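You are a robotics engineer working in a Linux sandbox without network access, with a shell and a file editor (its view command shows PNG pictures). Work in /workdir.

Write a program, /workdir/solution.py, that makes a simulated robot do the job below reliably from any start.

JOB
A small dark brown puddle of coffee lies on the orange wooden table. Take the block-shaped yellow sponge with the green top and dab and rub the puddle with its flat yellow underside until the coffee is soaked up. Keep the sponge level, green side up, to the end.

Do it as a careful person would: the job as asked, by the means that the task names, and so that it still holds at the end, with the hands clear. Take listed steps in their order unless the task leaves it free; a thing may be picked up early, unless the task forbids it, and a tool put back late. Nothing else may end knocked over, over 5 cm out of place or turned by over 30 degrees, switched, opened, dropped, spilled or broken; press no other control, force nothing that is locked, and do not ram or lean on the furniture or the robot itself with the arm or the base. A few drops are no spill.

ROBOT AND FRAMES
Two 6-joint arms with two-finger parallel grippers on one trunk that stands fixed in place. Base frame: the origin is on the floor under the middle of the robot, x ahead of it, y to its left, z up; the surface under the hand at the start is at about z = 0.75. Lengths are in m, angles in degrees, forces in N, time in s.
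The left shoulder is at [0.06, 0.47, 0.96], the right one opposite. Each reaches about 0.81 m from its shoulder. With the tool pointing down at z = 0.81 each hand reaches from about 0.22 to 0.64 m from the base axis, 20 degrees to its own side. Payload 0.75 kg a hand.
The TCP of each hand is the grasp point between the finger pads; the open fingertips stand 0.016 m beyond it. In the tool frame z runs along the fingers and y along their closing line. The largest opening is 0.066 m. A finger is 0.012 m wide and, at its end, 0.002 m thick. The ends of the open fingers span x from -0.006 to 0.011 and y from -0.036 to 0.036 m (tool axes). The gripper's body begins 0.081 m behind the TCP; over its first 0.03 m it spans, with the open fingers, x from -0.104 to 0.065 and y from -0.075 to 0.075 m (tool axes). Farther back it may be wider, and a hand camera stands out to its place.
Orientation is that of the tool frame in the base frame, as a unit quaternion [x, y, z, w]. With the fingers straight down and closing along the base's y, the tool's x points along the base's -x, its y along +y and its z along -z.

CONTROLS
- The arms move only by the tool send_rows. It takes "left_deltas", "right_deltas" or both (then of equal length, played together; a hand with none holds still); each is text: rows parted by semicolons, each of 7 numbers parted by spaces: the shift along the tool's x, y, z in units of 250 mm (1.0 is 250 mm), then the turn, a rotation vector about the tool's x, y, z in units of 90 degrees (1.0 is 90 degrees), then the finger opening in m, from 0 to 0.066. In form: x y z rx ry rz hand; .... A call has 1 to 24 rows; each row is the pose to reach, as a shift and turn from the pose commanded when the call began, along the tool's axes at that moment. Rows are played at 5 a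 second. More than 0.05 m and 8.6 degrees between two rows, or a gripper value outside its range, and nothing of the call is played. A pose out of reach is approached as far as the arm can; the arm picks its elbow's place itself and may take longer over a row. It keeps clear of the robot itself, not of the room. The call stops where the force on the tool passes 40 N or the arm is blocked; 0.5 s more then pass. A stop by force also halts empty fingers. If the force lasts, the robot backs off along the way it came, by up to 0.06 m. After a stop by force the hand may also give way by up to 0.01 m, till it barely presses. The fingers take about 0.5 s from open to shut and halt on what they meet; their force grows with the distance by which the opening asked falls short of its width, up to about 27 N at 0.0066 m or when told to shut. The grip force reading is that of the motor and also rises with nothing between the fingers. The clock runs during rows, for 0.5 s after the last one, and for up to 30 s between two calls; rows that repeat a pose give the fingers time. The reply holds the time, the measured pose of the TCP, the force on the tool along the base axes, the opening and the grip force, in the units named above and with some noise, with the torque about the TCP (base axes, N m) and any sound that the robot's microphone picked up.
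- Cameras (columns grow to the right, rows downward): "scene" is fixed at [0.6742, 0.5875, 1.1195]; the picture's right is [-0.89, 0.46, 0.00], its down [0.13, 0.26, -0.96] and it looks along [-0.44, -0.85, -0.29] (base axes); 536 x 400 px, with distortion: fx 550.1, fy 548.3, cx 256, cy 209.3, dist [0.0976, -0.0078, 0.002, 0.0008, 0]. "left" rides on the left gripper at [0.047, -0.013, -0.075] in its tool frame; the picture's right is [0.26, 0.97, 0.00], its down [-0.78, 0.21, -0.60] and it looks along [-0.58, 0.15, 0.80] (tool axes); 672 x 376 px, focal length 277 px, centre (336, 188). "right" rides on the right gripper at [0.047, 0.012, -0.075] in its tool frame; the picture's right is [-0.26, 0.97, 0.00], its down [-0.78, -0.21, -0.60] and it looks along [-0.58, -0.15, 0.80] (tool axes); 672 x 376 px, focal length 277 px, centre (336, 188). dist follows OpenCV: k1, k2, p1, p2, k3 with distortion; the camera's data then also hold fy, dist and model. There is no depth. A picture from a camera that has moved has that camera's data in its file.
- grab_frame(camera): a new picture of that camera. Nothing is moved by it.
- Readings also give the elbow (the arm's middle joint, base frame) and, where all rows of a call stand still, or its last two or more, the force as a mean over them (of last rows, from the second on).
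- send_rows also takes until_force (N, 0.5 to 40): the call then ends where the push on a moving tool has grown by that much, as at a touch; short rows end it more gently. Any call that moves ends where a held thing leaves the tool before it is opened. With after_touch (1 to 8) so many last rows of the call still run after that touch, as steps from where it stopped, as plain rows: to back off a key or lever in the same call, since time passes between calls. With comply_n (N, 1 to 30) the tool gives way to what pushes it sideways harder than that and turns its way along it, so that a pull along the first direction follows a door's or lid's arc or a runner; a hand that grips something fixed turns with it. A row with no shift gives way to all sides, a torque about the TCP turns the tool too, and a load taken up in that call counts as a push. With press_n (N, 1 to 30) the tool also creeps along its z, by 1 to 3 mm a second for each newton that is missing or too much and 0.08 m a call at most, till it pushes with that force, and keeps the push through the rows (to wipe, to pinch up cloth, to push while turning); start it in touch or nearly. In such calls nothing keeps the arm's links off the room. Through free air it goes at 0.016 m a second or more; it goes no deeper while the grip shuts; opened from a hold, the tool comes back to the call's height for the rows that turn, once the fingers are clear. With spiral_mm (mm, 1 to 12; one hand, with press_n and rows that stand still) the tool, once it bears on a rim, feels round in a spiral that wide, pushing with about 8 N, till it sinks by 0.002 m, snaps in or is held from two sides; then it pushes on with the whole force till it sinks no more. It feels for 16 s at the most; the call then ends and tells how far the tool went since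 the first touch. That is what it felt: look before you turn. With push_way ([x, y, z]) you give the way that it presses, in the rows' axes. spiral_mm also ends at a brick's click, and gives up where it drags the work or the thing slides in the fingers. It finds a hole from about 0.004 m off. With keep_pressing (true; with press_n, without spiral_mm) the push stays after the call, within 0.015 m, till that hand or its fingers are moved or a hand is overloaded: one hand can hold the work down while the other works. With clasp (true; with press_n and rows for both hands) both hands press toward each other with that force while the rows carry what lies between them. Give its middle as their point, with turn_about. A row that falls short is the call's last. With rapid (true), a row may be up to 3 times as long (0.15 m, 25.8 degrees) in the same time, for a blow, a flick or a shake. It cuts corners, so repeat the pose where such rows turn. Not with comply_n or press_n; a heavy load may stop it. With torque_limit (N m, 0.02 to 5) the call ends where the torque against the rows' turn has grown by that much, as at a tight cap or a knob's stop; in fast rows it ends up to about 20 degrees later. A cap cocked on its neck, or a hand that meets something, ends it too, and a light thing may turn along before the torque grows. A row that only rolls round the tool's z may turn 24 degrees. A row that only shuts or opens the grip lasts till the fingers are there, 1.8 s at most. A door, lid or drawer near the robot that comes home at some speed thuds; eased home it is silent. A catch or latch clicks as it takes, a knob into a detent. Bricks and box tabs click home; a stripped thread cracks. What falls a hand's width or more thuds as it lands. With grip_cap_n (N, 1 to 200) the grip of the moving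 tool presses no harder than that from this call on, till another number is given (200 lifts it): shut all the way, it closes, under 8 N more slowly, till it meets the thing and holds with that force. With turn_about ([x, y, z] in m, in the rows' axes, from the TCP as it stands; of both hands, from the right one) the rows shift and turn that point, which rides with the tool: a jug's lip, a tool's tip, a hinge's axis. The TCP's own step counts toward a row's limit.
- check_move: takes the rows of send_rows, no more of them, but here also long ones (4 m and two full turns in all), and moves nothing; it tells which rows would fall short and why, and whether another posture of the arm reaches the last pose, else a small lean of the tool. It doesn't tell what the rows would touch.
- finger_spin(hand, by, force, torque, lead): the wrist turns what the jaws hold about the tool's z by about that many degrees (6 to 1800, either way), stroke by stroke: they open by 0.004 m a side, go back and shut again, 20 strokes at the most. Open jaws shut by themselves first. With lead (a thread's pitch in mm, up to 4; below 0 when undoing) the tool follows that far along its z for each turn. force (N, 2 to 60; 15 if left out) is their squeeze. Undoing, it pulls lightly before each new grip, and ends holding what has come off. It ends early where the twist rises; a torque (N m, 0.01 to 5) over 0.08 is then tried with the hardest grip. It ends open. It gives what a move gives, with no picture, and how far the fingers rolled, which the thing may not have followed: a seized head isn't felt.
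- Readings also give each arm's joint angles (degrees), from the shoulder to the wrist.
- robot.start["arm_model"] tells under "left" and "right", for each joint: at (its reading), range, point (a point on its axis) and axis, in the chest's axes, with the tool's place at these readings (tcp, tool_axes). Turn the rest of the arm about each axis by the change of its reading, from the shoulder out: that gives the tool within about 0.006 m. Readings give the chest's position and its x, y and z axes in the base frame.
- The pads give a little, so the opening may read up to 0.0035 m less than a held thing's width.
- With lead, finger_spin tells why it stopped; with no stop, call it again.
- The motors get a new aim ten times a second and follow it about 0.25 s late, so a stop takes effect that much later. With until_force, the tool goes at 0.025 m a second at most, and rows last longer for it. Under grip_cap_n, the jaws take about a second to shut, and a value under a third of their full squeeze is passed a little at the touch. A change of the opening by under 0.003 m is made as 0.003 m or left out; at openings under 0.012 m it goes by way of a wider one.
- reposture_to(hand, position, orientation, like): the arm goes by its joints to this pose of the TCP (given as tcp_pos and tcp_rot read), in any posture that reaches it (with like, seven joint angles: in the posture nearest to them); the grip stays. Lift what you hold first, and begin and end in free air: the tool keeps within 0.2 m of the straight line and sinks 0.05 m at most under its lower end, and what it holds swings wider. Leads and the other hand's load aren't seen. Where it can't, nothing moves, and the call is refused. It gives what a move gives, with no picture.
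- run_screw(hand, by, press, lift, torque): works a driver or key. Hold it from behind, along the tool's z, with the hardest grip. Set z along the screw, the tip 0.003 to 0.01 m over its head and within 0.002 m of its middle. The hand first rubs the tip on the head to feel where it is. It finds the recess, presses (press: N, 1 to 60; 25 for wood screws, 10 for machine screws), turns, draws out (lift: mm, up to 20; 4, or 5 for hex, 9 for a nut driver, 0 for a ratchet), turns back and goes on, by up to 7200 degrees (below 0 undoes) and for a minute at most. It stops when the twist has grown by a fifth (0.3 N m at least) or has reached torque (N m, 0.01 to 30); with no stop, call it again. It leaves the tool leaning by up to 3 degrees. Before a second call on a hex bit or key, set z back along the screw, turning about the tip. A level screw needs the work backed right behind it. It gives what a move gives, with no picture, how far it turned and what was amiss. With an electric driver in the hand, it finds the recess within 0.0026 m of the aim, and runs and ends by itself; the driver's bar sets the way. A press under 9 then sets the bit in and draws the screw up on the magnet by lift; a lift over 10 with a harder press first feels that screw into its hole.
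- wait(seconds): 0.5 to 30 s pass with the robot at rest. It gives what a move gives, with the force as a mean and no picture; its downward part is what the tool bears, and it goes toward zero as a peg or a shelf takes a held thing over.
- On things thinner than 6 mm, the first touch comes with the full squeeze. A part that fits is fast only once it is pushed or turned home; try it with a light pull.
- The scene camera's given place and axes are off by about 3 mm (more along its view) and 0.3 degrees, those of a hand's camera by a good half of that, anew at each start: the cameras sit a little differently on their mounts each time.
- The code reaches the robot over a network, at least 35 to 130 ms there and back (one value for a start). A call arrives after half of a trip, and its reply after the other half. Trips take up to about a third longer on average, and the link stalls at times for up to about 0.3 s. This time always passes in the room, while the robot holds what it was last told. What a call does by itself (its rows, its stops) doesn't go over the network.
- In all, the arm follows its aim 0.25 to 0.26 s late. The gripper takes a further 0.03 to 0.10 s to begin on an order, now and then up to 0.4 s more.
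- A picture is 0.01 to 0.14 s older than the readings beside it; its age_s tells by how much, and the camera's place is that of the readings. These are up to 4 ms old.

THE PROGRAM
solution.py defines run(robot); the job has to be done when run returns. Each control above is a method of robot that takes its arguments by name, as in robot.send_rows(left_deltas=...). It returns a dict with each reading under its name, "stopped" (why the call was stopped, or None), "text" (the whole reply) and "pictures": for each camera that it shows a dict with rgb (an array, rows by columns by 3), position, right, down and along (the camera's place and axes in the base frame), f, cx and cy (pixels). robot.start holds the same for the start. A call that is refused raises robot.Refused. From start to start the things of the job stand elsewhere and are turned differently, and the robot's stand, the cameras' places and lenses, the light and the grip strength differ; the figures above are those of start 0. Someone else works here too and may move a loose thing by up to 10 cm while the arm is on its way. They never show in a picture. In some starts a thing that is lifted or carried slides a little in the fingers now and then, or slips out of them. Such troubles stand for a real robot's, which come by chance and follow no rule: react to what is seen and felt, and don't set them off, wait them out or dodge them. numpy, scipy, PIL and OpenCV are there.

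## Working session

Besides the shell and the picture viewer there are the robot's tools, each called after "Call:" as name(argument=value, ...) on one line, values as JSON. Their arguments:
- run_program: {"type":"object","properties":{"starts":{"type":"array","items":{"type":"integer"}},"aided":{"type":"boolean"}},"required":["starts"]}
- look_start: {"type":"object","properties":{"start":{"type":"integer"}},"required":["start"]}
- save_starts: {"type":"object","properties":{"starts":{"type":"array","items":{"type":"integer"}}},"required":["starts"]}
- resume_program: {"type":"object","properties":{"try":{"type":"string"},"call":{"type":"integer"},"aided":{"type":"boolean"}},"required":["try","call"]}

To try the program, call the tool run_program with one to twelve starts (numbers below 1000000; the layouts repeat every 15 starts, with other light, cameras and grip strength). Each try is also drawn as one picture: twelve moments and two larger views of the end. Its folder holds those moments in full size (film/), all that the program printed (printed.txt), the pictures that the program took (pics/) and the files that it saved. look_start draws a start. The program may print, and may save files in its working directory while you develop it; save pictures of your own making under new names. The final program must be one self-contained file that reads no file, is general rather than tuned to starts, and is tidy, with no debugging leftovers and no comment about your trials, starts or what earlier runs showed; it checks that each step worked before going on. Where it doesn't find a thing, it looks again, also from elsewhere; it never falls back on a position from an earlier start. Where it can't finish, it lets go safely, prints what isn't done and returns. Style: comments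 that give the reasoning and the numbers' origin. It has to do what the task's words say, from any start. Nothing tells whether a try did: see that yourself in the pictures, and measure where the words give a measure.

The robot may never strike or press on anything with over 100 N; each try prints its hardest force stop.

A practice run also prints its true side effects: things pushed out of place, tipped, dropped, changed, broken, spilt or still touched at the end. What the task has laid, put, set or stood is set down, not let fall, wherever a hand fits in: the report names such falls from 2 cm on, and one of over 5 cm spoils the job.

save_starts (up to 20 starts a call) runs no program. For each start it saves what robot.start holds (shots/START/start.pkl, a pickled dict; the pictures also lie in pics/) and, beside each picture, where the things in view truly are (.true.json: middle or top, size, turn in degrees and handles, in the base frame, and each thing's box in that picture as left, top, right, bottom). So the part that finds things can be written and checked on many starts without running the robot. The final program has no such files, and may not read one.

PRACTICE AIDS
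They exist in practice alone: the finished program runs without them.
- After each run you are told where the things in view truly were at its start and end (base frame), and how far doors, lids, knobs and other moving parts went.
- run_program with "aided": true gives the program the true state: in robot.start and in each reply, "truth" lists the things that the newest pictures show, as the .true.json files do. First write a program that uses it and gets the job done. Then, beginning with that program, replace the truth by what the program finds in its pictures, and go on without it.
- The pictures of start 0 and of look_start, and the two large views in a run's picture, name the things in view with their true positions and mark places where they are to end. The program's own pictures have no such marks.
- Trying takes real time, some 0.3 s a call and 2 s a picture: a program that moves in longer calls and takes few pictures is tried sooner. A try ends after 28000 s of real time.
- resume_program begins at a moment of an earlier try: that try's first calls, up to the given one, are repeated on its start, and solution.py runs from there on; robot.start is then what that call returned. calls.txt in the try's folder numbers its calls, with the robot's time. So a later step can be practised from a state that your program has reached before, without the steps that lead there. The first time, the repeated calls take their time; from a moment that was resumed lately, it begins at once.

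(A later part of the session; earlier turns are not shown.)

Call:
run_program(starts=[1,2,3,5,6,7,8,9,10,11,12,13])

```text
start 1: the program ran to its end; ended at 169 s after 128 calls; force stops 0; side effects: none; picture: runs/012_start1/film.png
truly, at the start (base frame, m): sponge middle [0.439, -0.136, 0.766]; cleaning dish middle [0.34, -0.33, 0.763], turned 180.0 degrees; front right bare motor middle [0.612, -0.084, 0.771], turned to -0.0 degrees (shut 0.0, open 360.0); pliers middle [0.372, -0.48, 0.758], turned -100.0 degrees; toothbrush middle [0.28, -0.48, 0.758], turned -85.0 degrees; front left bare motor middle [0.663, -0.242, 0.771], turned to 0.0 degrees (shut 0.0, open 360.0); third head strap link middle [0.67, 0.11, 0.762], turned to -0.0 degrees (shut -60.0, open 60.0); second head strap link middle [0.683, 0.081, 0.762], turned to -0.0 degrees (shut -60.0, open 60.0); fourth head strap link middle [0.691, 0.136, 0.762], turned to -0.0 degrees (shut -60.0, open 60.0); bare quadcopter middle [0.716, -0.138, 0.78], turned -162.0 degrees
truly, at the end (base frame, m): sponge middle [0.365, -0.034, 0.766]; cleaning dish middle [0.34, -0.33, 0.763], turned 180.0 degrees; toothbrush middle [0.28, -0.48, 0.758], turned -85.0 degrees; front right bare motor middle [0.612, -0.084, 0.771], turned to -0.0 degrees (shut 0.0, open 360.0); front left bare motor middle [0.663, -0.242, 0.771], turned to 0.0 degrees (shut 0.0, open 360.0)
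truly, parts that move: front right bare motor turns from 0 (shut) to 360 (open) degrees: -0 at the start, -0 to -0 on the way, -0 at the end; front left bare motor turns from 0 (shut) to 360 (open) degrees: 0 at the start, 0 to 0 on the way, 0 at the end; third head strap link turns from -60 (shut) to 60 (open) degrees: -0 at the start, -0 to -0 on the way, -0 at the end; second head strap link turns from -60 (shut) to 60 (open) degrees: -0 at the start, -0 to -0 on the way, -0 at the end; fourth head strap link turns from -60 (shut) to 60 (open) degrees: -0 at the start, -0 to -0 on the way, -0 at the end; first head strap link turns from -60 (shut) to 60 (open) degrees: -0 at the start, -0 to -0 on the way, -0 at the end; fifth head strap link turns from -60 (shut) to 60 (open) degrees: -0 at the start, -0 to -0 on the way, -0 at the end; rear right bare motor turns from 0 (shut) to 360 (open) degrees: -0 at the start, -0 to -0 on the way, -0 at the end
The coffee is soaked up; the sponge lies level and the hands are clear.

start 2: the program ran to its end; ended at 174 s after 131 calls; force stops 0; side effects: none; picture: runs/012_start2/film.png
truly, at the start (base frame, m): sponge middle [0.394, -0.216, 0.766]; cleaning dish middle [0.34, -0.38, 0.763], turned -180.0 degrees; front right bare motor middle [0.612, -0.134, 0.771], turned to -0.0 degrees (shut 0.0, open 360.0); front left bare motor middle [0.663, -0.292, 0.771], turned to 0.0 degrees (shut 0.0, open 360.0); pliers middle [0.372, -0.53, 0.758], turned -100.0 degrees; bare quadcopter middle [0.716, -0.188, 0.78], turned -162.0 degrees; toothbrush middle [0.28, -0.53, 0.758], turned -85.0 degrees; third head strap link middle [0.67, 0.061, 0.762], turned to -0.0 degrees (shut -60.0,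 open 60.0); second head strap link middle [0.683, 0.032, 0.762], turned to -0.0 degrees (shut -60.0, open 60.0); fourth head strap link middle [0.691, 0.087, 0.762], turned to -0.0 degrees (shut -60.0, open 60.0); spiral cable wrap middle [0.708, 0.048, 0.756], turned 112.0 degrees; rear right bare motor middle [0.754, -0.087, 0.771], turned to -0.0 degrees (shut 0.0, open 360.0); first head strap link middle [0.709, 0.016, 0.762], turned to -0.0 degrees (shut -60.0, open 60.0)
truly, at the end (base frame, m): sponge middle [0.323, -0.079, 0.766]; cleaning dish middle [0.34, -0.38, 0.763], turned -180.0 degrees; toothbrush middle [0.28, -0.53, 0.758], turned -85.0 degrees; pliers middle [0.372, -0.53, 0.758], turned -100.0 degrees; front right bare motor middle [0.612, -0.134, 0.771], turned to -0.0 degrees (shut 0.0, open 360.0); front left bare motor middle [0.663, -0.292, 0.771], turned to 0.0 degrees (shut 0.0, open 360.0)
truly, parts that move: front right bare motor turns from 0 (shut) to 360 (open) degrees: -0 at the start, -0 to -0 on the way, -0 at the end; front left bare motor turns from 0 (shut) to 360 (open) degrees: 0 at the start, 0 to 0 on the way, 0 at the end; third head strap link turns from -60 (shut) to 60 (open) degrees: -0 at the start, -0 to -0 on the way, -0 at the end; second head strap link turns from -60 (shut) to 60 (open) degrees: -0 at the start, -0 to -0 on the way, -0 at the end; fourth head strap link turns from -60 (shut) to 60 (open) degrees: -0 at the start, -0 to -0 on the way, -0 at the end; rear right bare motor turns from 0 (shut) to 360 (open) degrees: -0 at the start, -0 to -0 on the way, -0 at the end; first head strap link turns from -60 (shut) to 60 (open) degrees: -0 at the start, -0 to -0 on the way, -0 at the end; fifth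 head strap link turns from -60 (shut) to 60 (open) degrees: -0 at the start, -0 to -0 on the way, -0 at the end
The coffee is soaked up; the sponge lies level and the hands are clear.

start 3: the program ran to its end; ended at 161 s after 123 calls; force stops 0; side effects: none; picture: runs/012_start3/film.png
truly, at the start (base frame, m): sponge middle [0.425, -0.207, 0.766]; cleaning dish middle [0.34, -0.33, 0.763], turned 180.0 degrees; pliers middle [0.372, -0.48, 0.758], turned -100.0 degrees; front left bare motor middle [0.663, -0.242, 0.771], turned to 0.0 degrees (shut 0.0, open 360.0); toothbrush middle [0.28, -0.48, 0.758], turned -85.0 degrees; front right bare motor middle [0.612, -0.084, 0.771], turned to -0.0 degrees (shut 0.0, open 360.0); bare quadcopter middle [0.716, -0.138, 0.78], turned -162.0 degrees; anticlockwise spare propeller middle [0.7, -0.476, 0.758], turned -90.0 degrees; propeller tray middle [0.7, -0.53, 0.765], turned 180.0 degrees; third head strap link middle [0.67, 0.11, 0.762], turned to -0.0 degrees (shut -60.0, open 60.0); rear left bare motor middle [0.806, -0.196, 0.771], turned to 0.0 degrees (shut 0.0, open 360.0); second head strap link middle [0.683, 0.081, 0.762], turned to -0.0 degrees (shut -60.0, open 60.0); alcohol bottle middle [0.44, -0.7, 0.824], turned 150.0 degrees; fourth head strap link middle [0.691, 0.136, 0.762], turned to -0.0 degrees (shut -60.0, open 60.0)
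truly, at the end (base frame, m): sponge middle [0.342, -0.07, 0.766]; cleaning dish middle [0.34, -0.33, 0.763], turned 180.0 degrees; toothbrush middle [0.28, -0.48, 0.758], turned -85.0 degrees; pliers middle [0.372, -0.48, 0.758], turned -100.0 degrees; front left bare motor middle [0.663, -0.242, 0.771], turned to 0.0 degrees (shut 0.0, open 360.0); front right bare motor middle [0.612, -0.084, 0.771], turned to -0.0 degrees (shut 0.0, open 360.0)
truly, parts that move: front left bare motor turns from 0 (shut) to 360 (open) degrees: 0 at the start, 0 to 0 on the way, 0 at the end; front right bare motor turns from 0 (shut) to 360 (open) degrees: -0 at the start, -0 to -0 on the way, -0 at the end; third head strap link turns from -60 (shut) to 60 (open) degrees: -0 at the start, -0 to -0 on the way, -0 at the end; rear left bare motor turns from 0 (shut) to 360 (open) degrees: 0 at the start, 0 to 0 on the way, 0 at the end; second head strap link turns from -60 (shut) to 60 (open) degrees: -0 at the start, -0 to -0 on the way, -0 at the end; fourth head strap link turns from -60 (shut) to 60 (open) degrees: -0 at the start, -0 to -0 on the way, -0 at the end; first head strap link turns from -60 (shut) to 60 (open) degrees: -0 at the start, -0 to -0 on the way, -0 at the end; fifth head strap link turns from -60 (shut) to 60 (open) degrees: -0 at the start, -0 to -0 on the way, -0 at the end
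The coffee is soaked up; the sponge lies level and the hands are clear.

start 5: the program ran to its end; ended at 261 s after 201 calls; force stops 0; side effects: none; picture: runs/012_start5/film.png
truly, at the start (base frame, m): sponge middle [0.323, -0.173, 0.766]; cleaning dish middle [0.39, -0.38, 0.763], turned 180.0 degrees; pliers middle [0.422, -0.53, 0.758], turned -100.0 degrees; toothbrush middle [0.33, -0.53, 0.758], turned -85.0 degrees; third head strap link middle [0.72, 0.06, 0.762], turned to -0.0 degrees (shut -60.0, open 60.0); front left bare motor middle [0.713, -0.292, 0.771], turned to 0.0 degrees (shut 0.0, open 360.0); second head strap link middle [0.733, 0.031, 0.762], turned to -0.0 degrees (shut -60.0, open 60.0); fourth head strap link middle [0.741, 0.086, 0.762], turned to -0.0 degrees (shut -60.0, open 60.0); spiral cable wrap middle [0.758, 0.048, 0.756], turned 112.0 degrees; first head strap link middle [0.759, 0.016, 0.762], turned to -0.0 degrees (shut -60.0, open 60.0); fifth head strap link middle [0.776, 0.093, 0.762], turned to -0.0 degrees (shut -60.0, open 60.0); lock nut middle [0.7, -0.568, 0.757], turned 180.0 degrees; sixth head strap link middle [0.808, 0.088, 0.762], turned to -0.0 degrees (shut -60.0, open 60.0); anticlockwise spare propeller middle [0.75, -0.526, 0.758], turned -90.0 degrees; bare quadcopter middle [0.765, -0.188, 0.78], turned -162.0 degrees
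truly, at the end (base frame, m): sponge middle [0.377, -0.048, 0.766]; cleaning dish middle [0.39, -0.38, 0.763], turned 180.0 degrees; toothbrush middle [0.33, -0.53, 0.758], turned -85.0 degrees; pliers middle [0.422, -0.53, 0.758], turned -100.0 degrees
truly, parts that move: third head strap link turns from -60 (shut) to 60 (open) degrees: -0 at the start, -0 to -0 on the way, -0 at the end; front left bare motor turns from 0 (shut) to 360 (open) degrees: 0 at the start, 0 to 0 on the way, 0 at the end; second head strap link turns from -60 (shut) to 60 (open) degrees: -0 at the start, -0 to -0 on the way, -0 at the end; fourth head strap link turns from -60 (shut) to 60 (open) degrees: -0 at the start, -0 to -0 on the way, -0 at the end; first head strap link turns from -60 (shut) to 60 (open) degrees: -0 at the start, -0 to -0 on the way, -0 at the end; fifth head strap link turns from -60 (shut) to 60 (open) degrees: -0 at the start, -0 to -0 on the way, -0 at the end; sixth head strap link turns from -60 (shut) to 60 (open) degrees: -0 at the start, -0 to -0 on the way, -0 at the end; front right bare motor turns from 0 (shut) to 360 (open) degrees: -0 at the start, -0 to -0 on the way, -0 at the end
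The coffee is soaked up; the sponge lies level and the hands are clear.

start 6: the program ran to its end; ended at 165 s after 131 calls; force stops 0; side effects: none; picture: runs/012_start6/film.png
truly, at the start (base frame, m): sponge middle [0.526, -0.25, 0.766]; cleaning dish middle [0.39, -0.38, 0.763], turned 180.0 degrees; pliers middle [0.422, -0.53, 0.758], turned -100.0 degrees; toothbrush middle [0.33, -0.53, 0.758], turned -85.0 degrees; front left bare motor middle [0.713, -0.292, 0.771], turned to 0.0 degrees (shut 0.0, open 360.0); front right bare motor middle [0.662, -0.134, 0.771], turned to -0.0 degrees (shut 0.0, open 360.0); bare quadcopter middle [0.765, -0.188, 0.78], turned -162.0 degrees; anticlockwise spare propeller middle [0.75, -0.526, 0.758], turned -90.0 degrees; alcohol bottle middle [0.49, -0.75, 0.824], turned 150.0 degrees
truly, at the end (base frame, m): sponge middle [0.37, -0.053, 0.766]; cleaning dish middle [0.39, -0.38, 0.763], turned 180.0 degrees; toothbrush middle [0.33, -0.53, 0.758], turned -85.0 degrees; pliers middle [0.422, -0.53, 0.758], turned -100.0 degrees
truly, parts that move: front left bare motor turns from 0 (shut) to 360 (open) degrees: 0 at the start, 0 to 0 on the way, 0 at the end; front right bare motor turns from 0 (shut) to 360 (open) degrees: -0 at the start, -0 to -0 on the way, -0 at the end; third head strap link turns from -60 (shut) to 60 (open) degrees: -0 at the start, -0 to -0 on the way, -0 at the end; fourth head strap link turns from -60 (shut) to 60 (open) degrees: -0 at the start, -0 to -0 on the way, -0 at the end; second head strap link turns from -60 (shut) to 60 (open) degrees: -0 at the start, -0 to -0 on the way, -0 at the end; fifth head strap link turns from -60 (shut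) to 60 (open) degrees: -0 at the start, -0 to -0 on the way, -0 at the end; first head strap link turns from -60 (shut) to 60 (open) degrees: -0 at the start, -0 to -0 on the way, -0 at the end; sixth head strap link turns from -60 (shut) to 60 (open) degrees: -0 at the start, -0 to -0 on the way, -0 at the end
The coffee is soaked up; the sponge lies level and the hands are clear.

start 7: the program ran to its end; ended at 150 s after 122 calls; force stops 0; side effects: none; picture: runs/012_start7/film.png
truly, at the start (base frame, m): sponge middle [0.345, -0.18, 0.766]; cleaning dish middle [0.39, -0.38, 0.763], turned 180.0 degrees; pliers middle [0.422, -0.53, 0.758], turned -100.0 degrees; toothbrush middle [0.33, -0.53, 0.758], turned -85.0 degrees; front right bare motor middle [0.662, -0.134, 0.771], turned to -0.0 degrees (shut 0.0, open 360.0); front left bare motor middle [0.713, -0.292, 0.771], turned to 0.0 degrees (shut 0.0, open 360.0)
truly, at the end (base frame, m): sponge middle [0.347, -0.065, 0.766]; cleaning dish middle [0.39, -0.38, 0.763], turned 180.0 degrees
truly, parts that move: front right bare motor turns from 0 (shut) to 360 (open) degrees: -0 at the start, -0 to -0 on the way, -0 at the end; front left bare motor turns from 0 (shut) to 360 (open) degrees: 0 at the start, 0 to 0 on the way, 0 at the end; third head strap link turns from -60 (shut) to 60 (open) degrees: -0 at the start, -0 to -0 on the way, -0 at the end; fourth head strap link turns from -60 (shut) to 60 (open) degrees: -0 at the start, -0 to -0 on the way, -0 at the end; second head strap link turns from -60 (shut) to 60 (open) degrees: -0 at the start, -0 to -0 on the way, -0 at the end; fifth head strap link turns from -60 (shut) to 60 (open) degrees: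 -0 at the start, -0 to -0 on the way, -0 at the end; first head strap link turns from -60 (shut) to 60 (open) degrees: -0 at the start, -0 to -0 on the way, -0 at the end; sixth head strap link turns from -60 (shut) to 60 (open) degrees: -0 at the start, -0 to -0 on the way, -0 at the end
The coffee is soaked up; the sponge lies level and the hands are clear.

start 8: the program ran to its end; ended at 147 s after 113 calls; force stops 0; side effects: none; picture: runs/012_start8/film.png
truly, at the start (base frame, m): sponge middle [0.327, -0.154, 0.766]; cleaning dish middle [0.39, -0.33, 0.763], turned 180.0 degrees; pliers middle [0.422, -0.48, 0.758], turned -100.0 degrees; toothbrush middle [0.33, -0.48, 0.758], turned -85.0 degrees; front right bare motor middle [0.662, -0.084, 0.771], turned to -0.0 degrees (shut 0.0, open 360.0); front left bare motor middle [0.713, -0.242, 0.771], turned to 0.0 degrees (shut 0.0, open 360.0)
truly, at the end (base frame, m): sponge middle [0.349, -0.046, 0.766]; cleaning dish middle [0.39, -0.33, 0.763], turned 180.0 degrees; toothbrush middle [0.33, -0.48, 0.758], turned -85.0 degrees; pliers middle [0.422, -0.48, 0.758], turned -100.0 degrees
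truly, parts that move: front right bare motor turns from 0 (shut) to 360 (open) degrees: -0 at the start, -0 to -0 on the way, -0 at the end; front left bare motor turns from 0 (shut) to 360 (open) degrees: 0 at the start, 0 to 0 on the way, 0 at the end; third head strap link turns from -60 (shut) to 60 (open) degrees: -0 at the start, -0 to -0 on the way, -0 at the end; fourth head strap link turns from -60 (shut) to 60 (open) degrees: -0 at the start, -0 to -0 on the way, -0 at the end; second head strap link turns from -60 (shut) to 60 (open) degrees: -0 at the start, -0 to -0 on the way, -0 at the end; first head strap link turns from -60 (shut) to 60 (open) degrees: -0 at the start, -0 to -0 on the way, -0 at the end; fifth head strap link turns from -60 (shut) to 60 (open) degrees: -0 at the start, -0 to -0 on the way, -0 at the end; sixth head strap link turns from -60 (shut) to 60 (open) degrees: -0 at the start, -0 to -0 on the way, -0 at the end
Looking again: the sponge slipped out of the fingers
The coffee is soaked up; the sponge lies level and the hands are clear.

start 9: the program ran to its end; ended at 152 s after 124 calls; force stops 0; side effects: none; picture: runs/012_start9/film.png
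truly, at the start (base frame, m): sponge middle [0.335, -0.162, 0.766]; cleaning dish middle [0.34, -0.38, 0.763], turned -180.0 degrees; pliers middle [0.372, -0.53, 0.758], turned -100.0 degrees; front left bare motor middle [0.663, -0.292, 0.771], turned to 0.0 degrees (shut 0.0, open 360.0); toothbrush middle [0.28, -0.53, 0.758], turned -85.0 degrees; front right bare motor middle [0.612, -0.134, 0.771], turned to -0.0 degrees (shut 0.0, open 360.0); third head strap link middle [0.67, 0.061, 0.762], turned to -0.0 degrees (shut -60.0, open 60.0); bare quadcopter middle [0.716, -0.188, 0.78], turned -162.0 degrees; second head strap link middle [0.683, 0.032, 0.762], turned to -0.0 degrees (shut -60.0, open 60.0); fourth head strap link middle [0.691, 0.087, 0.762], turned to -0.0 degrees (shut -60.0, open 60.0); anticlockwise spare propeller middle [0.7, -0.526, 0.758], turned -90.0 degrees; first head strap link middle [0.709, 0.016, 0.762], turned to -0.0 degrees (shut -60.0, open 60.0); spiral cable wrap middle [0.708, 0.048, 0.756], turned 112.0 degrees; fifth head strap link middle [0.726, 0.093, 0.762], turned to -0.0 degrees (shut -60.0, open 60.0); propeller tray middle [0.7, -0.58, 0.765], turned -180.0 degrees; rear left bare motor middle [0.806, -0.246, 0.771], turned to 0.0 degrees (shut 0.0, open 360.0)
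truly, at the end (base frame, m): sponge middle [0.319, -0.065, 0.766]; cleaning dish middle [0.34, -0.38, 0.763], turned -180.0 degrees; toothbrush middle [0.28, -0.53, 0.758], turned -85.0 degrees; pliers middle [0.372, -0.53, 0.758], turned -100.0 degrees; front right bare motor middle [0.612, -0.134, 0.771], turned to -0.0 degrees (shut 0.0, open 360.0); front left bare motor middle [0.663, -0.292, 0.771], turned to 0.0 degrees (shut 0.0, open 360.0)
truly, parts that move: front left bare motor turns from 0 (shut) to 360 (open) degrees: 0 at the start, 0 to 0 on the way, 0 at the end; front right bare motor turns from 0 (shut) to 360 (open) degrees: -0 at the start, -0 to -0 on the way, -0 at the end; third head strap link turns from -60 (shut) to 60 (open) degrees: -0 at the start, -0 to -0 on the way, -0 at the end; second head strap link turns from -60 (shut) to 60 (open) degrees: -0 at the start, -0 to -0 on the way, -0 at the end; fourth head strap link turns from -60 (shut) to 60 (open) degrees: -0 at the start, -0 to -0 on the way, -0 at the end; first head strap link turns from -60 (shut) to 60 (open) degrees: -0 at the start, -0 to -0 on the way, -0 at the end; fifth head strap link turns from -60 (shut) to 60 (open) degrees: -0 at the start, -0 to -0 on the way, -0 at the end; rear left bare motor turns from 0 (shut) to 360 (open) degrees: 0 at the start, 0 to 0 on the way, 0 at the end
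The coffee is soaked up; the sponge lies level and the hands are clear.

start 10: the program ran to its end; ended at 172 s after 127 calls; force stops 0; side effects: none; picture: runs/012_start10/film.png
truly, at the start (base frame, m): sponge middle [0.334, -0.107, 0.766]; cleaning dish middle [0.39, -0.38, 0.763], turned 180.0 degrees; front right bare motor middle [0.662, -0.134, 0.771], turned to -0.0 degrees (shut 0.0, open 360.0); pliers middle [0.422, -0.53, 0.758], turned -100.0 degrees; toothbrush middle [0.33, -0.53, 0.758], turned -85.0 degrees; front left bare motor middle [0.713, -0.292, 0.771], turned to 0.0 degrees (shut 0.0, open 360.0); bare quadcopter middle [0.765, -0.188, 0.78], turned -162.0 degrees
truly, at the end (base frame, m): sponge middle [0.356, -0.052, 0.766]; cleaning dish middle [0.39, -0.38, 0.763], turned 180.0 degrees; toothbrush middle [0.33, -0.53, 0.758], turned -85.0 degrees; pliers middle [0.422, -0.53, 0.758], turned -100.0 degrees
truly, parts that move: front right bare motor turns from 0 (shut) to 360 (open) degrees: -0 at the start, -0 to -0 on the way, -0 at the end; front left bare motor turns from 0 (shut) to 360 (open) degrees: 0 at the start, 0 to 0 on the way, 0 at the end; third head strap link turns from -60 (shut) to 60 (open) degrees: -0 at the start, -0 to -0 on the way, -0 at the end; fourth head strap link turns from -60 (shut) to 60 (open) degrees: -0 at the start, -0 to -0 on the way, -0 at the end; second head strap link turns from -60 (shut) to 60 (open) degrees: -0 at the start, -0 to -0 on the way, -0 at the end; first head strap link turns from -60 (shut) to 60 (open) degrees: -0 at the start, -0 to -0 on the way, -0 at the end; fifth head strap link turns from -60 (shut) to 60 (open) degrees: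 -0 at the start, -0 to -0 on the way, -0 at the end; sixth head strap link turns from -60 (shut) to 60 (open) degrees: -0 at the start, -0 to -0 on the way, -0 at the end
The coffee is soaked up; the sponge lies level and the hands are clear.

start 11: the program ran to its end; ended at 166 s after 126 calls; force stops 0; side effects: none; picture: runs/012_start11/film.png
truly, at the start (base frame, m): sponge middle [0.374, -0.104, 0.766]; cleaning dish middle [0.34, -0.38, 0.763], turned 180.0 degrees; front right bare motor middle [0.612, -0.134, 0.771], turned to -0.0 degrees (shut 0.0, open 360.0); third head strap link middle [0.67, 0.06, 0.762], turned to -0.0 degrees (shut -60.0, open 60.0); second head strap link middle [0.683, 0.031, 0.762], turned to -0.0 degrees (shut -60.0, open 60.0); fourth head strap link middle [0.691, 0.086, 0.762], turned to -0.0 degrees (shut -60.0, open 60.0)
truly, at the end (base frame, m): sponge middle [0.307, -0.072, 0.766]; cleaning dish middle [0.34, -0.38, 0.763], turned 180.0 degrees; toothbrush middle [0.28, -0.53, 0.758], turned -85.0 degrees; pliers middle [0.372, -0.53, 0.758], turned -100.0 degrees; front right bare motor middle [0.612, -0.134, 0.771], turned to -0.0 degrees (shut 0.0, open 360.0); front left bare motor middle [0.663, -0.292, 0.771], turned to 0.0 degrees (shut 0.0, open 360.0)
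truly, parts that move: front right bare motor turns from 0 (shut) to 360 (open) degrees: -0 at the start, -0 to -0 on the way, -0 at the end; third head strap link turns from -60 (shut) to 60 (open) degrees: -0 at the start, -0 to -0 on the way, -0 at the end; second head strap link turns from -60 (shut) to 60 (open) degrees: -0 at the start, -0 to -0 on the way, -0 at the end; fourth head strap link turns from -60 (shut) to 60 (open) degrees: -0 at the start, -0 to -0 on the way, -0 at the end; front left bare motor turns from 0 (shut) to 360 (open) degrees: 0 at the start, 0 to 0 on the way, 0 at the end; first head strap link turns from -60 (shut) to 60 (open) degrees: -0 at the start, -0 to -0 on the way, -0 at the end; fifth head strap link turns from -60 (shut) to 60 (open) degrees: -0 at the start, -0 to -0 on the way, -0 at the end; sixth head strap link turns from -60 (shut) to 60 (open) degrees: -0 at the start, -0 to -0 on the way, -0 at the end
The coffee is soaked up; the sponge lies level and the hands are clear.

start 12: the program ran to its end; ended at 170 s after 129 calls; force stops 0; side effects: none; picture: runs/012_start12/film.png
truly, at the start (base frame, m): sponge middle [0.32, -0.197, 0.766]; cleaning dish middle [0.39, -0.38, 0.763], turned 180.0 degrees; front right bare motor middle [0.662, -0.134, 0.771], turned to -0.0 degrees (shut 0.0, open 360.0); toothbrush middle [0.33, -0.53, 0.758], turned -85.0 degrees; pliers middle [0.422, -0.53, 0.758], turned -100.0 degrees; front left bare motor middle [0.713, -0.292, 0.771], turned to 0.0 degrees (shut 0.0, open 360.0); third head strap link middle [0.72, 0.06, 0.762], turned to -0.0 degrees (shut -60.0, open 60.0)
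truly, at the end (base frame, m): sponge middle [0.378, -0.043, 0.766]; cleaning dish middle [0.39, -0.38, 0.763], turned 180.0 degrees
truly, parts that move: front right bare motor turns from 0 (shut) to 360 (open) degrees: -0 at the start, -0 to -0 on the way, -0 at the end; front left bare motor turns from 0 (shut) to 360 (open) degrees: 0 at the start, 0 to 0 on the way, 0 at the end; third head strap link turns from -60 (shut) to 60 (open) degrees: -0 at the start, -0 to -0 on the way, -0 at the end; fourth head strap link turns from -60 (shut) to 60 (open) degrees: -0 at the start, -0 to -0 on the way, -0 at the end; second head strap link turns from -60 (shut) to 60 (open) degrees: -0 at the start, -0 to -0 on the way, -0 at the end; first head strap link turns from -60 (shut) to 60 (open) degrees: -0 at the start, -0 to -0 on the way, -0 at the end; fifth head strap link turns from -60 (shut) to 60 (open) degrees: -0 at the start, -0 to -0 on the way, -0 at the end; sixth head strap link turns from -60 (shut) to 60 (open) degrees: -0 at the start, -0 to -0 on the way, -0 at the end
The coffee is soaked up; the sponge lies level and the hands are clear.

start 13: the program ran to its end; ended at 128 s after 96 calls; force stops 0; side effects: none; picture: runs/012_start13/film.png
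truly, at the start (base frame, m): sponge middle [0.401, -0.058, 0.766]; cleaning dish middle [0.34, -0.33, 0.763], turned 180.0 degrees; front right bare motor middle [0.612, -0.084, 0.771], turned to -0.0 degrees (shut 0.0, open 360.0); third head strap link middle [0.67, 0.11, 0.762], turned to -0.0 degrees (shut -60.0, open 60.0); fourth head strap link middle [0.691, 0.136, 0.762], turned to -0.0 degrees (shut -60.0, open 60.0); second head strap link middle [0.683, 0.081, 0.762], turned to -0.0 degrees (shut -60.0, open 60.0); front left bare motor middle [0.663, -0.242, 0.771], turned to 0.0 degrees (shut 0.0, open 360.0); spiral cable wrap middle [0.708, 0.098, 0.756], turned 112.0 degrees; fifth head strap link middle [0.726, 0.143, 0.762], turned to -0.0 degrees (shut -60.0, open 60.0); pliers middle [0.372, -0.48, 0.758], turned -100.0 degrees; first head strap link middle [0.709, 0.066, 0.762], turned to -0.0 degrees (shut -60.0, open 60.0); toothbrush middle [0.28, -0.48, 0.758], turned -85.0 degrees
truly, at the end (base frame, m): sponge middle [0.424, -0.007, 0.766]; cleaning dish middle [0.34, -0.33, 0.763], turned 180.0 degrees; toothbrush middle [0.28, -0.48, 0.758], turned -85.0 degrees; front left bare motor middle [0.663, -0.242, 0.771], turned to 0.0 degrees (shut 0.0, open 360.0); front right bare motor middle [0.612, -0.084, 0.771], turned to -0.0 degrees (shut 0.0, open 360.0)
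truly, parts that move: front right bare motor turns from 0 (shut) to 360 (open) degrees: -0 at the start, -0 to -0 on the way, -0 at the end; third head strap link turns from -60 (shut) to 60 (open) degrees: -0 at the start, -0 to -0 on the way, -0 at the end; fourth head strap link turns from -60 (shut) to 60 (open) degrees: -0 at the start, -0 to -0 on the way, -0 at the end; second head strap link turns from -60 (shut) to 60 (open) degrees: -0 at the start, -0 to -0 on the way, -0 at the end; front left bare motor turns from 0 (shut) to 360 (open) degrees: 0 at the start, 0 to 0 on the way, 0 at the end; fifth head strap link turns from -60 (shut) to 60 (open) degrees: -0 at the start, -0 to -0 on the way, -0 at the end; first head strap link turns from -60 (shut) to 60 (open) degrees: -0 at the start, -0 to -0 on the way, -0 at the end; sixth head strap link turns from -60 (shut) to 60 (open) degrees: -0 at the start, -0 to -0 on the way, -0 at the end
The coffee is soaked up; the sponge lies level and the hands are clear.
```

```bash
cd /workdir; ls; ls runs | tail -30; wc -l dev/main.py; cat dev/sum.sh; cat dev/build.sh
```

```text
dev
pics
runs
shots
solution.py
start0
002_start7
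003_start0
004_start1
005_start1
006_start1
007_start1
008_start1
009_start13
011_start0
011_start4
012_start1
012_start10
012_start11
012_start12
012_start13
012_start2
012_start3
012_start5
012_start6
012_start7
012_start8
012_start9
899 dev/main.py
grep -E 'PRINT|PLAN|TIPS|HELD|DRY|PUDDLE|LANES|SPOT|stopped|mount|located|sound|hear' $1/out.txt | sed -e 's/  */ /g; s/array//g; s/np.float64//g' | cut -c1-190
cd /workdir/dev
if [ "$1" = final ]; then grep -v '#DEV' main.py > ../solution.py; else cat main.py devtools.py > ../solution.py; fi
cat main.py devtools.py > sol.py
python -c "import ast;ast.parse(open('../solution.py').read())"
```

```bash
cd /workdir; sed -n 1,420p dev/main.py
```

```text
"""Soak up a puddle of coffee with a sponge, keeping the sponge level.

1. Find the puddle. The arm with the nearer shoulder will wipe.
2. Find the sponge. If the wiping arm can't reach it with ease, the other arm
   first sets it on a clear spot between the two.
3. Take the sponge by its long sides, dab and rub, and set it down on a dry spot.
4. Look at the place. If coffee is left, or any step went amiss, let go, look
   afresh and go on from 2.

Lengths are in m, angles in degrees. The hands truly lie some degrees off their
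readings, but this changes little over short moves. So close work goes by the
sponge's pose as that hand's own camera sees it, in which the error cancels.
"""
from collections import namedtuple

import cv2
import numpy as np
from scipy import ndimage
from scipy.optimize import least_squares
from scipy.spatial.transform import Rotation

TABLE_Z = 0.75

# The sponge, as measured in pictures. Its pose is that of the middle of its top,
# with x along its length.
LENGTH, WIDTH, HEIGHT = 0.0944, 0.064, 0.032

OPEN = 0.066      # the largest opening: only 2 mm more than the sponge's width
SQUEEZED = 0.046  # the foam then pushes back with 5 to 6 N
GRIP_FELT = 2.5   # N, half of that
DEPTH = 0.022     # fingertips below the sponge's top, which keeps them 10 mm off the table
ROLL = 13         # sets one open fingertip 15 mm lower than the other
SHALLOW = 0.009   # so with the low tip this deep, the high one clears the top by 6 mm
SLIDE = 0.066     # takes a finger from the sponge's middle past its end
CARRY = 0.030     # clears low things, yet a sponge that slips out lands flat
HOP = 0.015       # lift between two dabs
PRESS = 0.005     # the arm yields by about 1.4 N/mm, so this presses with a few newtons

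# Shoulder to wrist is 0.606 at full stretch. Toward that, the joints' friction
# reads as ever more force, and comes near the 40 N stop.
EASY_REACH, FAIR_REACH, FULL_REACH = 0.515, 0.545, 0.585
WRIST_TO_TIPS = 0.216
# Leaning the fingers forward along the sponge adds reach. Beyond 35 the gripper's
# body comes down on low things; beyond 25 the wrist straightens out when wiping near by.
FETCH_TILTS, WIPE_TILTS = (0, 10, 20, 28, 35), (0, 10, 20, 25)

ATTEMPTS = 12     # two are needed if nothing goes amiss
ROUNDS = 3        # of wiping


class Setback(Exception):
    """A step did not work; the job can go on after a fresh look."""


class Impasse(Exception):
    """The job cannot go on."""


# ---------------------------------------------------------------- geometry

def turn(axis, degrees):
    return Rotation.from_euler(axis, degrees, degrees=True).as_matrix()


def rotvec(rot):
    return Rotation.from_matrix(rot).as_rotvec()


def wrap(degrees):
    return (degrees + 180) % 360 - 180


def direction(degrees):
    return np.stack([np.cos(np.radians(degrees)), np.sin(np.radians(degrees))], -1)


def pointing(heading, tilt):
    """Tool axes with the fingers down, but leaning forward along heading by tilt."""
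    return turn("z", heading) @ turn("y", -tilt) @ np.diag([-1.0, 1.0, -1.0])


class Pose:
    def __init__(self, pos, rot):
        self.pos, self.rot = np.array(pos, float), rot

    def __matmul__(self, other):
        return Pose(self.place(other.pos), self.rot @ other.rot)

    def __sub__(self, other):
        """Shift and rotation vector (radians) from other to self, in base axes."""
        return np.r_[self.pos - other.pos, rotvec(self.rot @ other.rot.T)]

    def __add__(self, change):
        return Pose(self.pos + change[:3], Rotation.from_rotvec(change[3:]).as_matrix() @ self.rot)

    def inverse(self):
        return Pose(-self.rot.T @ self.pos, self.rot.T)

    def place(self, points):
        return np.asarray(points) @ self.rot.T + self.pos

    def shifted(self, x=0, y=0, z=0):
        return Pose(self.place([x, y, z]), self.rot)

    @property
    def heading(self):
        """Taken from the y axis, which stays level for the sponge and the tool alike."""
        return np.degrees(np.arctan2(-self.rot[0, 1], self.rot[1, 1]))


def lying(xy, heading):
    """A sponge that lies flat on the table."""
    return Pose([*xy[:2], TABLE_Z + HEIGHT], turn("z", heading))


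def lie_alike(one, other, distance, degrees):
    return (np.linalg.norm(one.pos[:2] - other.pos[:2]) < distance
            and abs(wrap(2 * (one.heading - other.heading))) / 2 < degrees)


def fingertip(side, tilt):
    """The end of an open finger (tool axes; side 0 is midway between the two). Its edge is
    10 mm wide round x = 0.004, so with a tilt it reaches as deep as its rear corner."""
    return np.array([0.004, side * OPEN / 2, 0.016 + 0.005 * np.tan(np.radians(tilt))])


def tool_at(sponge, tilt, z, lead=1, y=OPEN / 2, roll=0):
    """The tool's pose that has the fingertip on side lead (+1 or -1) at y from the
    sponge's middle and z above its top, with the other tip raised by roll."""
    rot = sponge.rot @ turn("x", -lead * roll) @ pointing(0, tilt)
    return Pose(sponge.place([0, lead * y, z]) - rot @ fingertip(lead, tilt), rot)


# ---------------------------------------------------------------- pictures

class View:
    """A picture with its camera."""

    def __init__(self, picture, on_hand):
        self.on_hand = on_hand
        self.rgb = np.asarray(picture["rgb"], np.float32)
        self.pos = np.array(picture["position"], float)
        self.axes = np.array([picture[key] for key in ("right", "down", "along")], float)
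        self.focal = np.array([picture["f"], picture.get("fy", picture["f"])])
        self.centre = np.array([picture["cx"], picture["cy"]])
        self.dist = np.array(picture.get("dist", np.zeros(5)), float)

    def project(self, points):
        c = (points - self.pos) @ self.axes.T
        depth = np.maximum(c[..., 2], 1e-3)
        x, y = c[..., 0] / depth, c[..., 1] / depth
        k1, k2, p1, p2, k3 = self.dist
        r2 = np.minimum(x * x + y * y, 4.0)  # the polynomial folds back far outside the picture
        gain = 1 + r2 * (k1 + r2 * (k2 + r2 * k3))
        u = x * gain + 2 * p1 * x * y + p2 * (r2 + 2 * x * x)
        v = y * gain + 2 * p2 * x * y + p1 * (r2 + 2 * y * y)
        return np.stack([u, v], -1) * self.focal + self.centre

    def on_plane(self, pixels, z):
        ideal = ((pixels - self.centre) / self.focal).reshape(-1, 1, 2)
        xy = cv2.undistortPoints(ideal, np.eye(3), self.dist)[:, 0]
        rays = np.c_[xy, np.ones(len(xy))] @ self.axes
        return self.pos + rays * ((z - self.pos[2]) / np.minimum(rays[:, 2], -1e-3))[:, None]


def sample(image, pixels):
    return ndimage.map_coordinates(image, [pixels[..., 1], pixels[..., 0]], order=1, mode="nearest")


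def find_edges(image, points, normals, span):
    """The dark-to-bright steps within span px of points, to a fraction of a pixel,
    and whether each is a clear step."""
    t = np.linspace(-span, span, 29)
    profile = sample(image, points[:, None] + normals[:, None] * t[:, None])
    dark, bright = profile[:, :3].mean(1), profile[:, -3:].mean(1)
    share = np.clip((profile - dark[:, None]) / np.maximum(bright - dark, 1)[:, None], 0, 1)
    shift = (0.5 - share.mean(1)) * (t[1] - t[0]) * len(t)
    return points + normals * shift[:, None], bright - dark > 0.2 * (bright + dark + 10)


# The outline of an open finger's end as its camera sees it (tool axes).
FINGER_END = np.array([[0.0128, 0.0353, 0.001], [0.009, 0.033, 0.016],
                       [-0.0013, 0.033, 0.016], [-0.0035, 0.033, 0.001]])


def mount_error(view, tool):
    """How far a hand camera sits from its given place (tool axes), judged by where it
    shows the open fingers, and the share of their outline that could be made out."""
    starts, ends = (tool.place(np.r_[part, part * [1, -1, 1]]) for part in (FINGER_END[:-1], FINGER_END[1:]))
    along = np.linspace(0.2, 0.8, 8)[:, None, None]
    points = (starts + (ends - starts) * along).reshape(-1, 3)
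    sides = (view.project(ends) - view.project(starts)) * np.repeat([-1, 1], 3)[:, None]
    normals = np.tile(sides[:, ::-1] * [1, -1] / np.linalg.norm(sides, axis=1)[:, None], (len(along), 1))
    light = cv2.GaussianBlur(view.rgb.max(2), (0, 0), 0.6)

    # Search 6 mm each way (three times the stated error) for the best contrast, then refine.
    steps = np.linspace(-0.006, 0.006, 17)
    errors = np.stack(np.meshgrid(steps, steps, steps), -1).reshape(-1, 3)
    pixels = view.project(points - (errors @ tool.rot.T)[:, None])
    inner, outer = sample(light, pixels - 2 * normals), sample(light, pixels + 2 * normals)
    error = errors[np.argmax(((outer - inner) / (outer + inner + 10)).mean(1))]
    for _ in range(2):
        edges, clear = find_edges(light, view.project(points - tool.rot @ error), normals, 3.5)

        def residual(e):
            off = ((view.project(points - tool.rot @ e) - edges) * normals).sum(1)
            return np.r_[off[clear], e / 0.004]

        error = least_squares(residual, error, loss="soft_l1", f_scale=0.5, x_scale=0.001).x
    return error, clear.mean()


# ---------------------------------------------------------------- finding the sponge

def green_layer(corner=0.0075, bevel=0.002, thickness=0.0072):
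    """Points round the sponge's green layer; their hull in a picture is its outline."""
    points = []
    for inset, z in ((bevel, 0), (0.3 * bevel, -0.3 * bevel), (0, -bevel), (0, -thickness)):
        for quarter, signs in enumerate(((1, 1), (-1, 1), (-1, -1), (1, -1))):
            middle = (np.array([LENGTH, WIDTH]) / 2 - corner) * signs
            rim = middle + (corner - inset) * direction(90 * quarter + np.linspace(0, 90, 6))
            points += [[*xy, z] for xy in rim]
    return np.array(points)


GREEN_LAYER = green_layer()


def green_mask(view):
    r, g, b = cv2.split(cv2.GaussianBlur(view.rgb, (0, 0), 1.0))
    # A colour cast moves red and blue opposite ways, so green is held against their mean:
    # it is 1.2 times that even where the lamp's sheen greys the top.
    return ndimage.binary_opening((g > r) & (g > 1.1 * (r + b) / 2 + 4), np.ones((3, 3)))


def green_patches(view):
    """For each green patch its outline, and the points of it that are true edges:
    those against the table or the yellow foam, not a finger or the picture's border."""
    mask = green_mask(view).astype(np.uint8)
    slope_y, slope_x = np.gradient(cv2.GaussianBlur(mask.astype(np.float32), (0, 0), 2.0))
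    for contour in cv2.findContours(mask, cv2.RETR_EXTERNAL, cv2.CHAIN_APPROX_NONE)[0]:
        if cv2.contourArea(contour) < 250:  # a third of the sponge at 1 m
            continue
        outline = contour[:, 0].astype(float)
        points = outline[((outline > 4) & (outline < np.array(mask.shape[::-1]) - 5)).all(1)][::2]
        normals = -np.c_[sample(slope_x, points), sample(slope_y, points)]
        normals /= np.linalg.norm(normals, axis=1)[:, None] + 1e-9
        edges, clear = find_edges(view.rgb[..., 0], points + normals, normals, 4.0)
        if clear.sum() >= 15:
            yield outline, edges[clear]


def outside_by(view, sponge, pixels):
    """How far pixels lie outside the green layer's outline, and that outline's length."""
    drawn = view.project(sponge.place(GREEN_LAYER))
    hull = drawn[cv2.convexHull(drawn.astype(np.float32), returnPoints=False)[:, 0]]
    sides = np.roll(hull, -1, 0) - hull
    lengths = np.linalg.norm(sides, axis=1) + 1e-9
    normals = sides[:, ::-1] * [1, -1] / lengths[:, None]
    return (pixels @ normals.T - (hull * normals).sum(1)).max(1), lengths.sum()


def fit_sponge(view, edges, guess):
    """The pose near guess that fits the edges best, and the share of the outline that
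    they bear out. Edges that don't fit count against it."""
    # What a guess may be off by: it settles only what the edges leave open. In height and
    # level that is the error of the camera's given place, which is small for the fixed one.
    height, level = (0.02, 5) if view.on_hand else (0.003, 0.5)
    spread = np.r_[0.02, 0.02, height, np.radians([level, level, 10])]
    # Edges are good to 0.5 px, but neighbours share their errors: count 40 at most.
    weight = np.sqrt(min(1, 40 / len(edges))) / 0.5

    def residual(x, soft):
        off = outside_by(view, guess + x * spread, edges)[0]
        return np.r_[weight * off / (1 + (off / soft) ** 2) ** 0.25, x]

    x = np.zeros(6)
    for soft in (2.0, 0.7):
        x = least_squares(residual, x, args=(soft,), max_nfev=30).x
    sponge = guess + x * spread
    off, perimeter = outside_by(view, sponge, edges)
    fitting = np.abs(off) < max(1.0, perimeter / 600)
    trace('   fit', len(edges), 'miss', np.abs(off).mean().round(2), 'fitting', fitting.mean().round(2), 'perim', round(perimeter), quiet=True)  #DEV
    return sponge, 2.2 * (fitting.sum() - 2 * (~fitting).sum()) / perimeter  # edges lie 2.2 px apart


def locate_sponge(view, expected=None, least=0.4):
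    """The sponge lying green side up, with at least that share of its outline seen; else None."""
    best = None
    for outline, edges in green_patches(view):
        flat = view.on_plane(outline, TABLE_Z + HEIGHT)[:, :2]
        middle, _, angle = cv2.minAreaRect(flat.astype(np.float32))
        # A patch that is partly hidden doesn't tell which way is lengthwise.
        guesses = [lying(middle, angle), lying(middle, angle + 90)]
        for guess in ([expected] if expected else []) + guesses:
            sponge, share = fit_sponge(view, edges, guess)
            # Height and level as far as the arm's readings can be trusted (6 degrees at 0.3 m).
            level = abs(sponge.pos[2] - TABLE_Z - HEIGHT) < 0.035 and sponge.rot[2, 2] > np.cos(np.radians(12))
            trace('   cand', sponge.pos, round(sponge.heading, 1), 'share', round(share, 2), level, quiet=True)  #DEV
            if level and share > least:
                best, least = sponge, share
                if guess is expected:
                    break
    if best and expected and abs(wrap(best.heading - expected.heading)) > 90:
        best = Pose(best.pos, best.rot @ turn("z", 180))
    trace('  located', best and (best.pos, round(best.heading, 1)), 'share', round(least, 2))  #DEV
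    return best


# ---------------------------------------------------------------- mapping the table

# A map of the table's top, over all that the arms can work on.
CELL = 0.002
MAP_X, MAP_Y = np.arange(0.15, 0.75, CELL), np.arange(-0.55, 0.55, CELL)
CELLS = np.stack(np.meshgrid(MAP_X, MAP_Y, indexing="ij"), -1)

Surface = namedtuple("Surface", "wet bare")


def cell_of(xy):
    index = np.rint((np.asarray(xy) - CELLS[0, 0]) / CELL).astype(int)
    return tuple(np.clip(index, 0, np.array(CELLS.shape[:2]) - 1).T)


def distance_from(mask):
    return ndimage.distance_transform_edt(~mask) * CELL if mask.any() else np.ones(mask.shape)


def read_surface(view):
    """Where a picture shows coffee, and where bare wood. Colours count relative to the
    wood's, since exposure and colour cast differ from camera to camera."""
    pixels = view.project(np.dstack([CELLS, np.full(CELLS.shape[:2], TABLE_Z)])).astype(np.float32)
    r, g, b = cv2.split(cv2.GaussianBlur(cv2.remap(view.rgb, pixels, None, cv2.INTER_LINEAR), (0, 0), 0.6) + 1)
    orange = (r > 90) & (g > 0.55 * r) & (g < 0.97 * r) & (b < 0.7 * g)
    if not orange.any():
        return Surface(orange, orange)
    # The wood's green is at most 0.74 of its red; more means that the red is overexposed.
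    wood_green = np.median(g[orange])
    red, green = r / max(np.median(r[orange]), wood_green / 0.74), g / wood_green
    # Coffee keeps about 0.55 of the wood's red and 0.33 of its green. Shadows and dried
    # stains dim both alike, and the fingers are darker still.
    coffee = (red > 0.33) & (green < 0.8 * red) & (green < 0.62) & (b < 1.1 * g)
    # The lamp's white reflection is coffee too, where it lies within 25 mm of it all round.
    between = distance_from(distance_from(coffee) > 0.025) > 0.025
    wet = coffee | (between & (red > 0.55) & (b > 0.62 * r))
    return Surface(wet, ~wet & (red > 0.4) & (green > 0.8 * red) & (g < r) & (b < 0.75 * g))


def puddle_in(surface):
    """The broadest wet patch, if over 25 mm wide (red handles and wires are narrower),
    with any splashes within 15 mm of it; else None."""
    inside = distance_from(~ndimage.binary_closing(surface.wet, iterations=2))
    if inside.max() < 0.0125:
        return None
    groups = ndimage.label(distance_from(surface.wet) < 0.0075)[0]
    return surface.wet & (groups == groups.flat[inside.argmax()])


def laid_on(puddle, surface):
    """A puddle from one picture, shifted by up to 4 cm to agree with what another shows of it."""
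    most = round(0.04 / CELL)
    agrees = np.pad(surface.wet.astype(float) - surface.bare, most)
    rows, columns = np.nonzero(puddle)
    shifts = [(i, j) for i in range(-most, most + 1) for j in range(-most, most + 1)]
    best = max(shifts, key=lambda s: agrees[rows + most + s[0], columns + most + s[1]].sum() - np.hypot(*s))
    trace('  shift', best)  #DEV
    return np.roll(puddle, best, (0, 1))


# ---------------------------------------------------------------- one arm

class Chain:
    """An arm's kinematics, from the robot's own model of it."""

    JOINTS = [0, 1, 3, 4, 5, 6]  # of the seven readings, the third is no joint

    def __init__(self, start, side):
        model, chest = start["arm_model"][side], np.array(start["chest position"])
        self.at = np.radians(model["at"])[self.JOINTS]
        self.points = np.array(model["point"])[self.JOINTS] + chest
        self.axes = np.array(model["axis"])[self.JOINTS]
        self.tool = Pose(model["tcp"] + chest, Rotation.from_matrix(np.transpose(model["tool_axes"])).as_matrix())

    def forward(self, angles):
        """The tool's pose and the Jacobian."""
        link, axes, points = Pose(np.zeros(3), np.eye(3)), [], []
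        for axis, point, angle in zip(self.axes, self.points, angles - self.at):
            axes.append(link.rot @ axis)
            points.append(link.place(point))
            rot = Rotation.from_rotvec(axis * angle).as_matrix()
            link = link @ Pose(point - rot @ point, rot)
        tool = link @ self.tool
        return tool, np.c_[np.cross(axes, tool.pos - points), axes].T

    def after(self, angles, change):
        """The joint angles after the tool's pose has changed by so much."""
        goal = self.forward(angles)[0] + change
        for _ in range(40):
            tool, jacobian = self.forward(angles)
            step = np.linalg.solve(jacobian.T @ jacobian + 1e-6 * np.eye(6), jacobian.T @ (goal - tool))
            angles = angles + step / max(1, np.abs(step).max() / 0.3)
            if np.abs(step).max() < 1e-5:
                break
        return angles


class Arm:
    """Moves one arm to poses in the frame of its readings, and takes its pictures."""

    # Friction leaves each joint short of its aim by this much, whichever way it
    # moves (the measured lag, from the shoulder to the wrist).
    STICK = np.radians([0.13, 1.25, 0.5, 0.15, 0.25, 0.2])

    def __init__(self, robot, side):
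        self.robot, self.side, self.reply = robot, side, robot.start
        self.chain = Chain(robot.start, side)
        self.shoulder = self.chain.points[1]
        self.aim, self.opening = self.pose, OPEN  # as last commanded
        self.sag = np.zeros(6)                    # what the aim needs on top, learnt on the way
        self.mount, self.mount_share = np.zeros(3), 0
```

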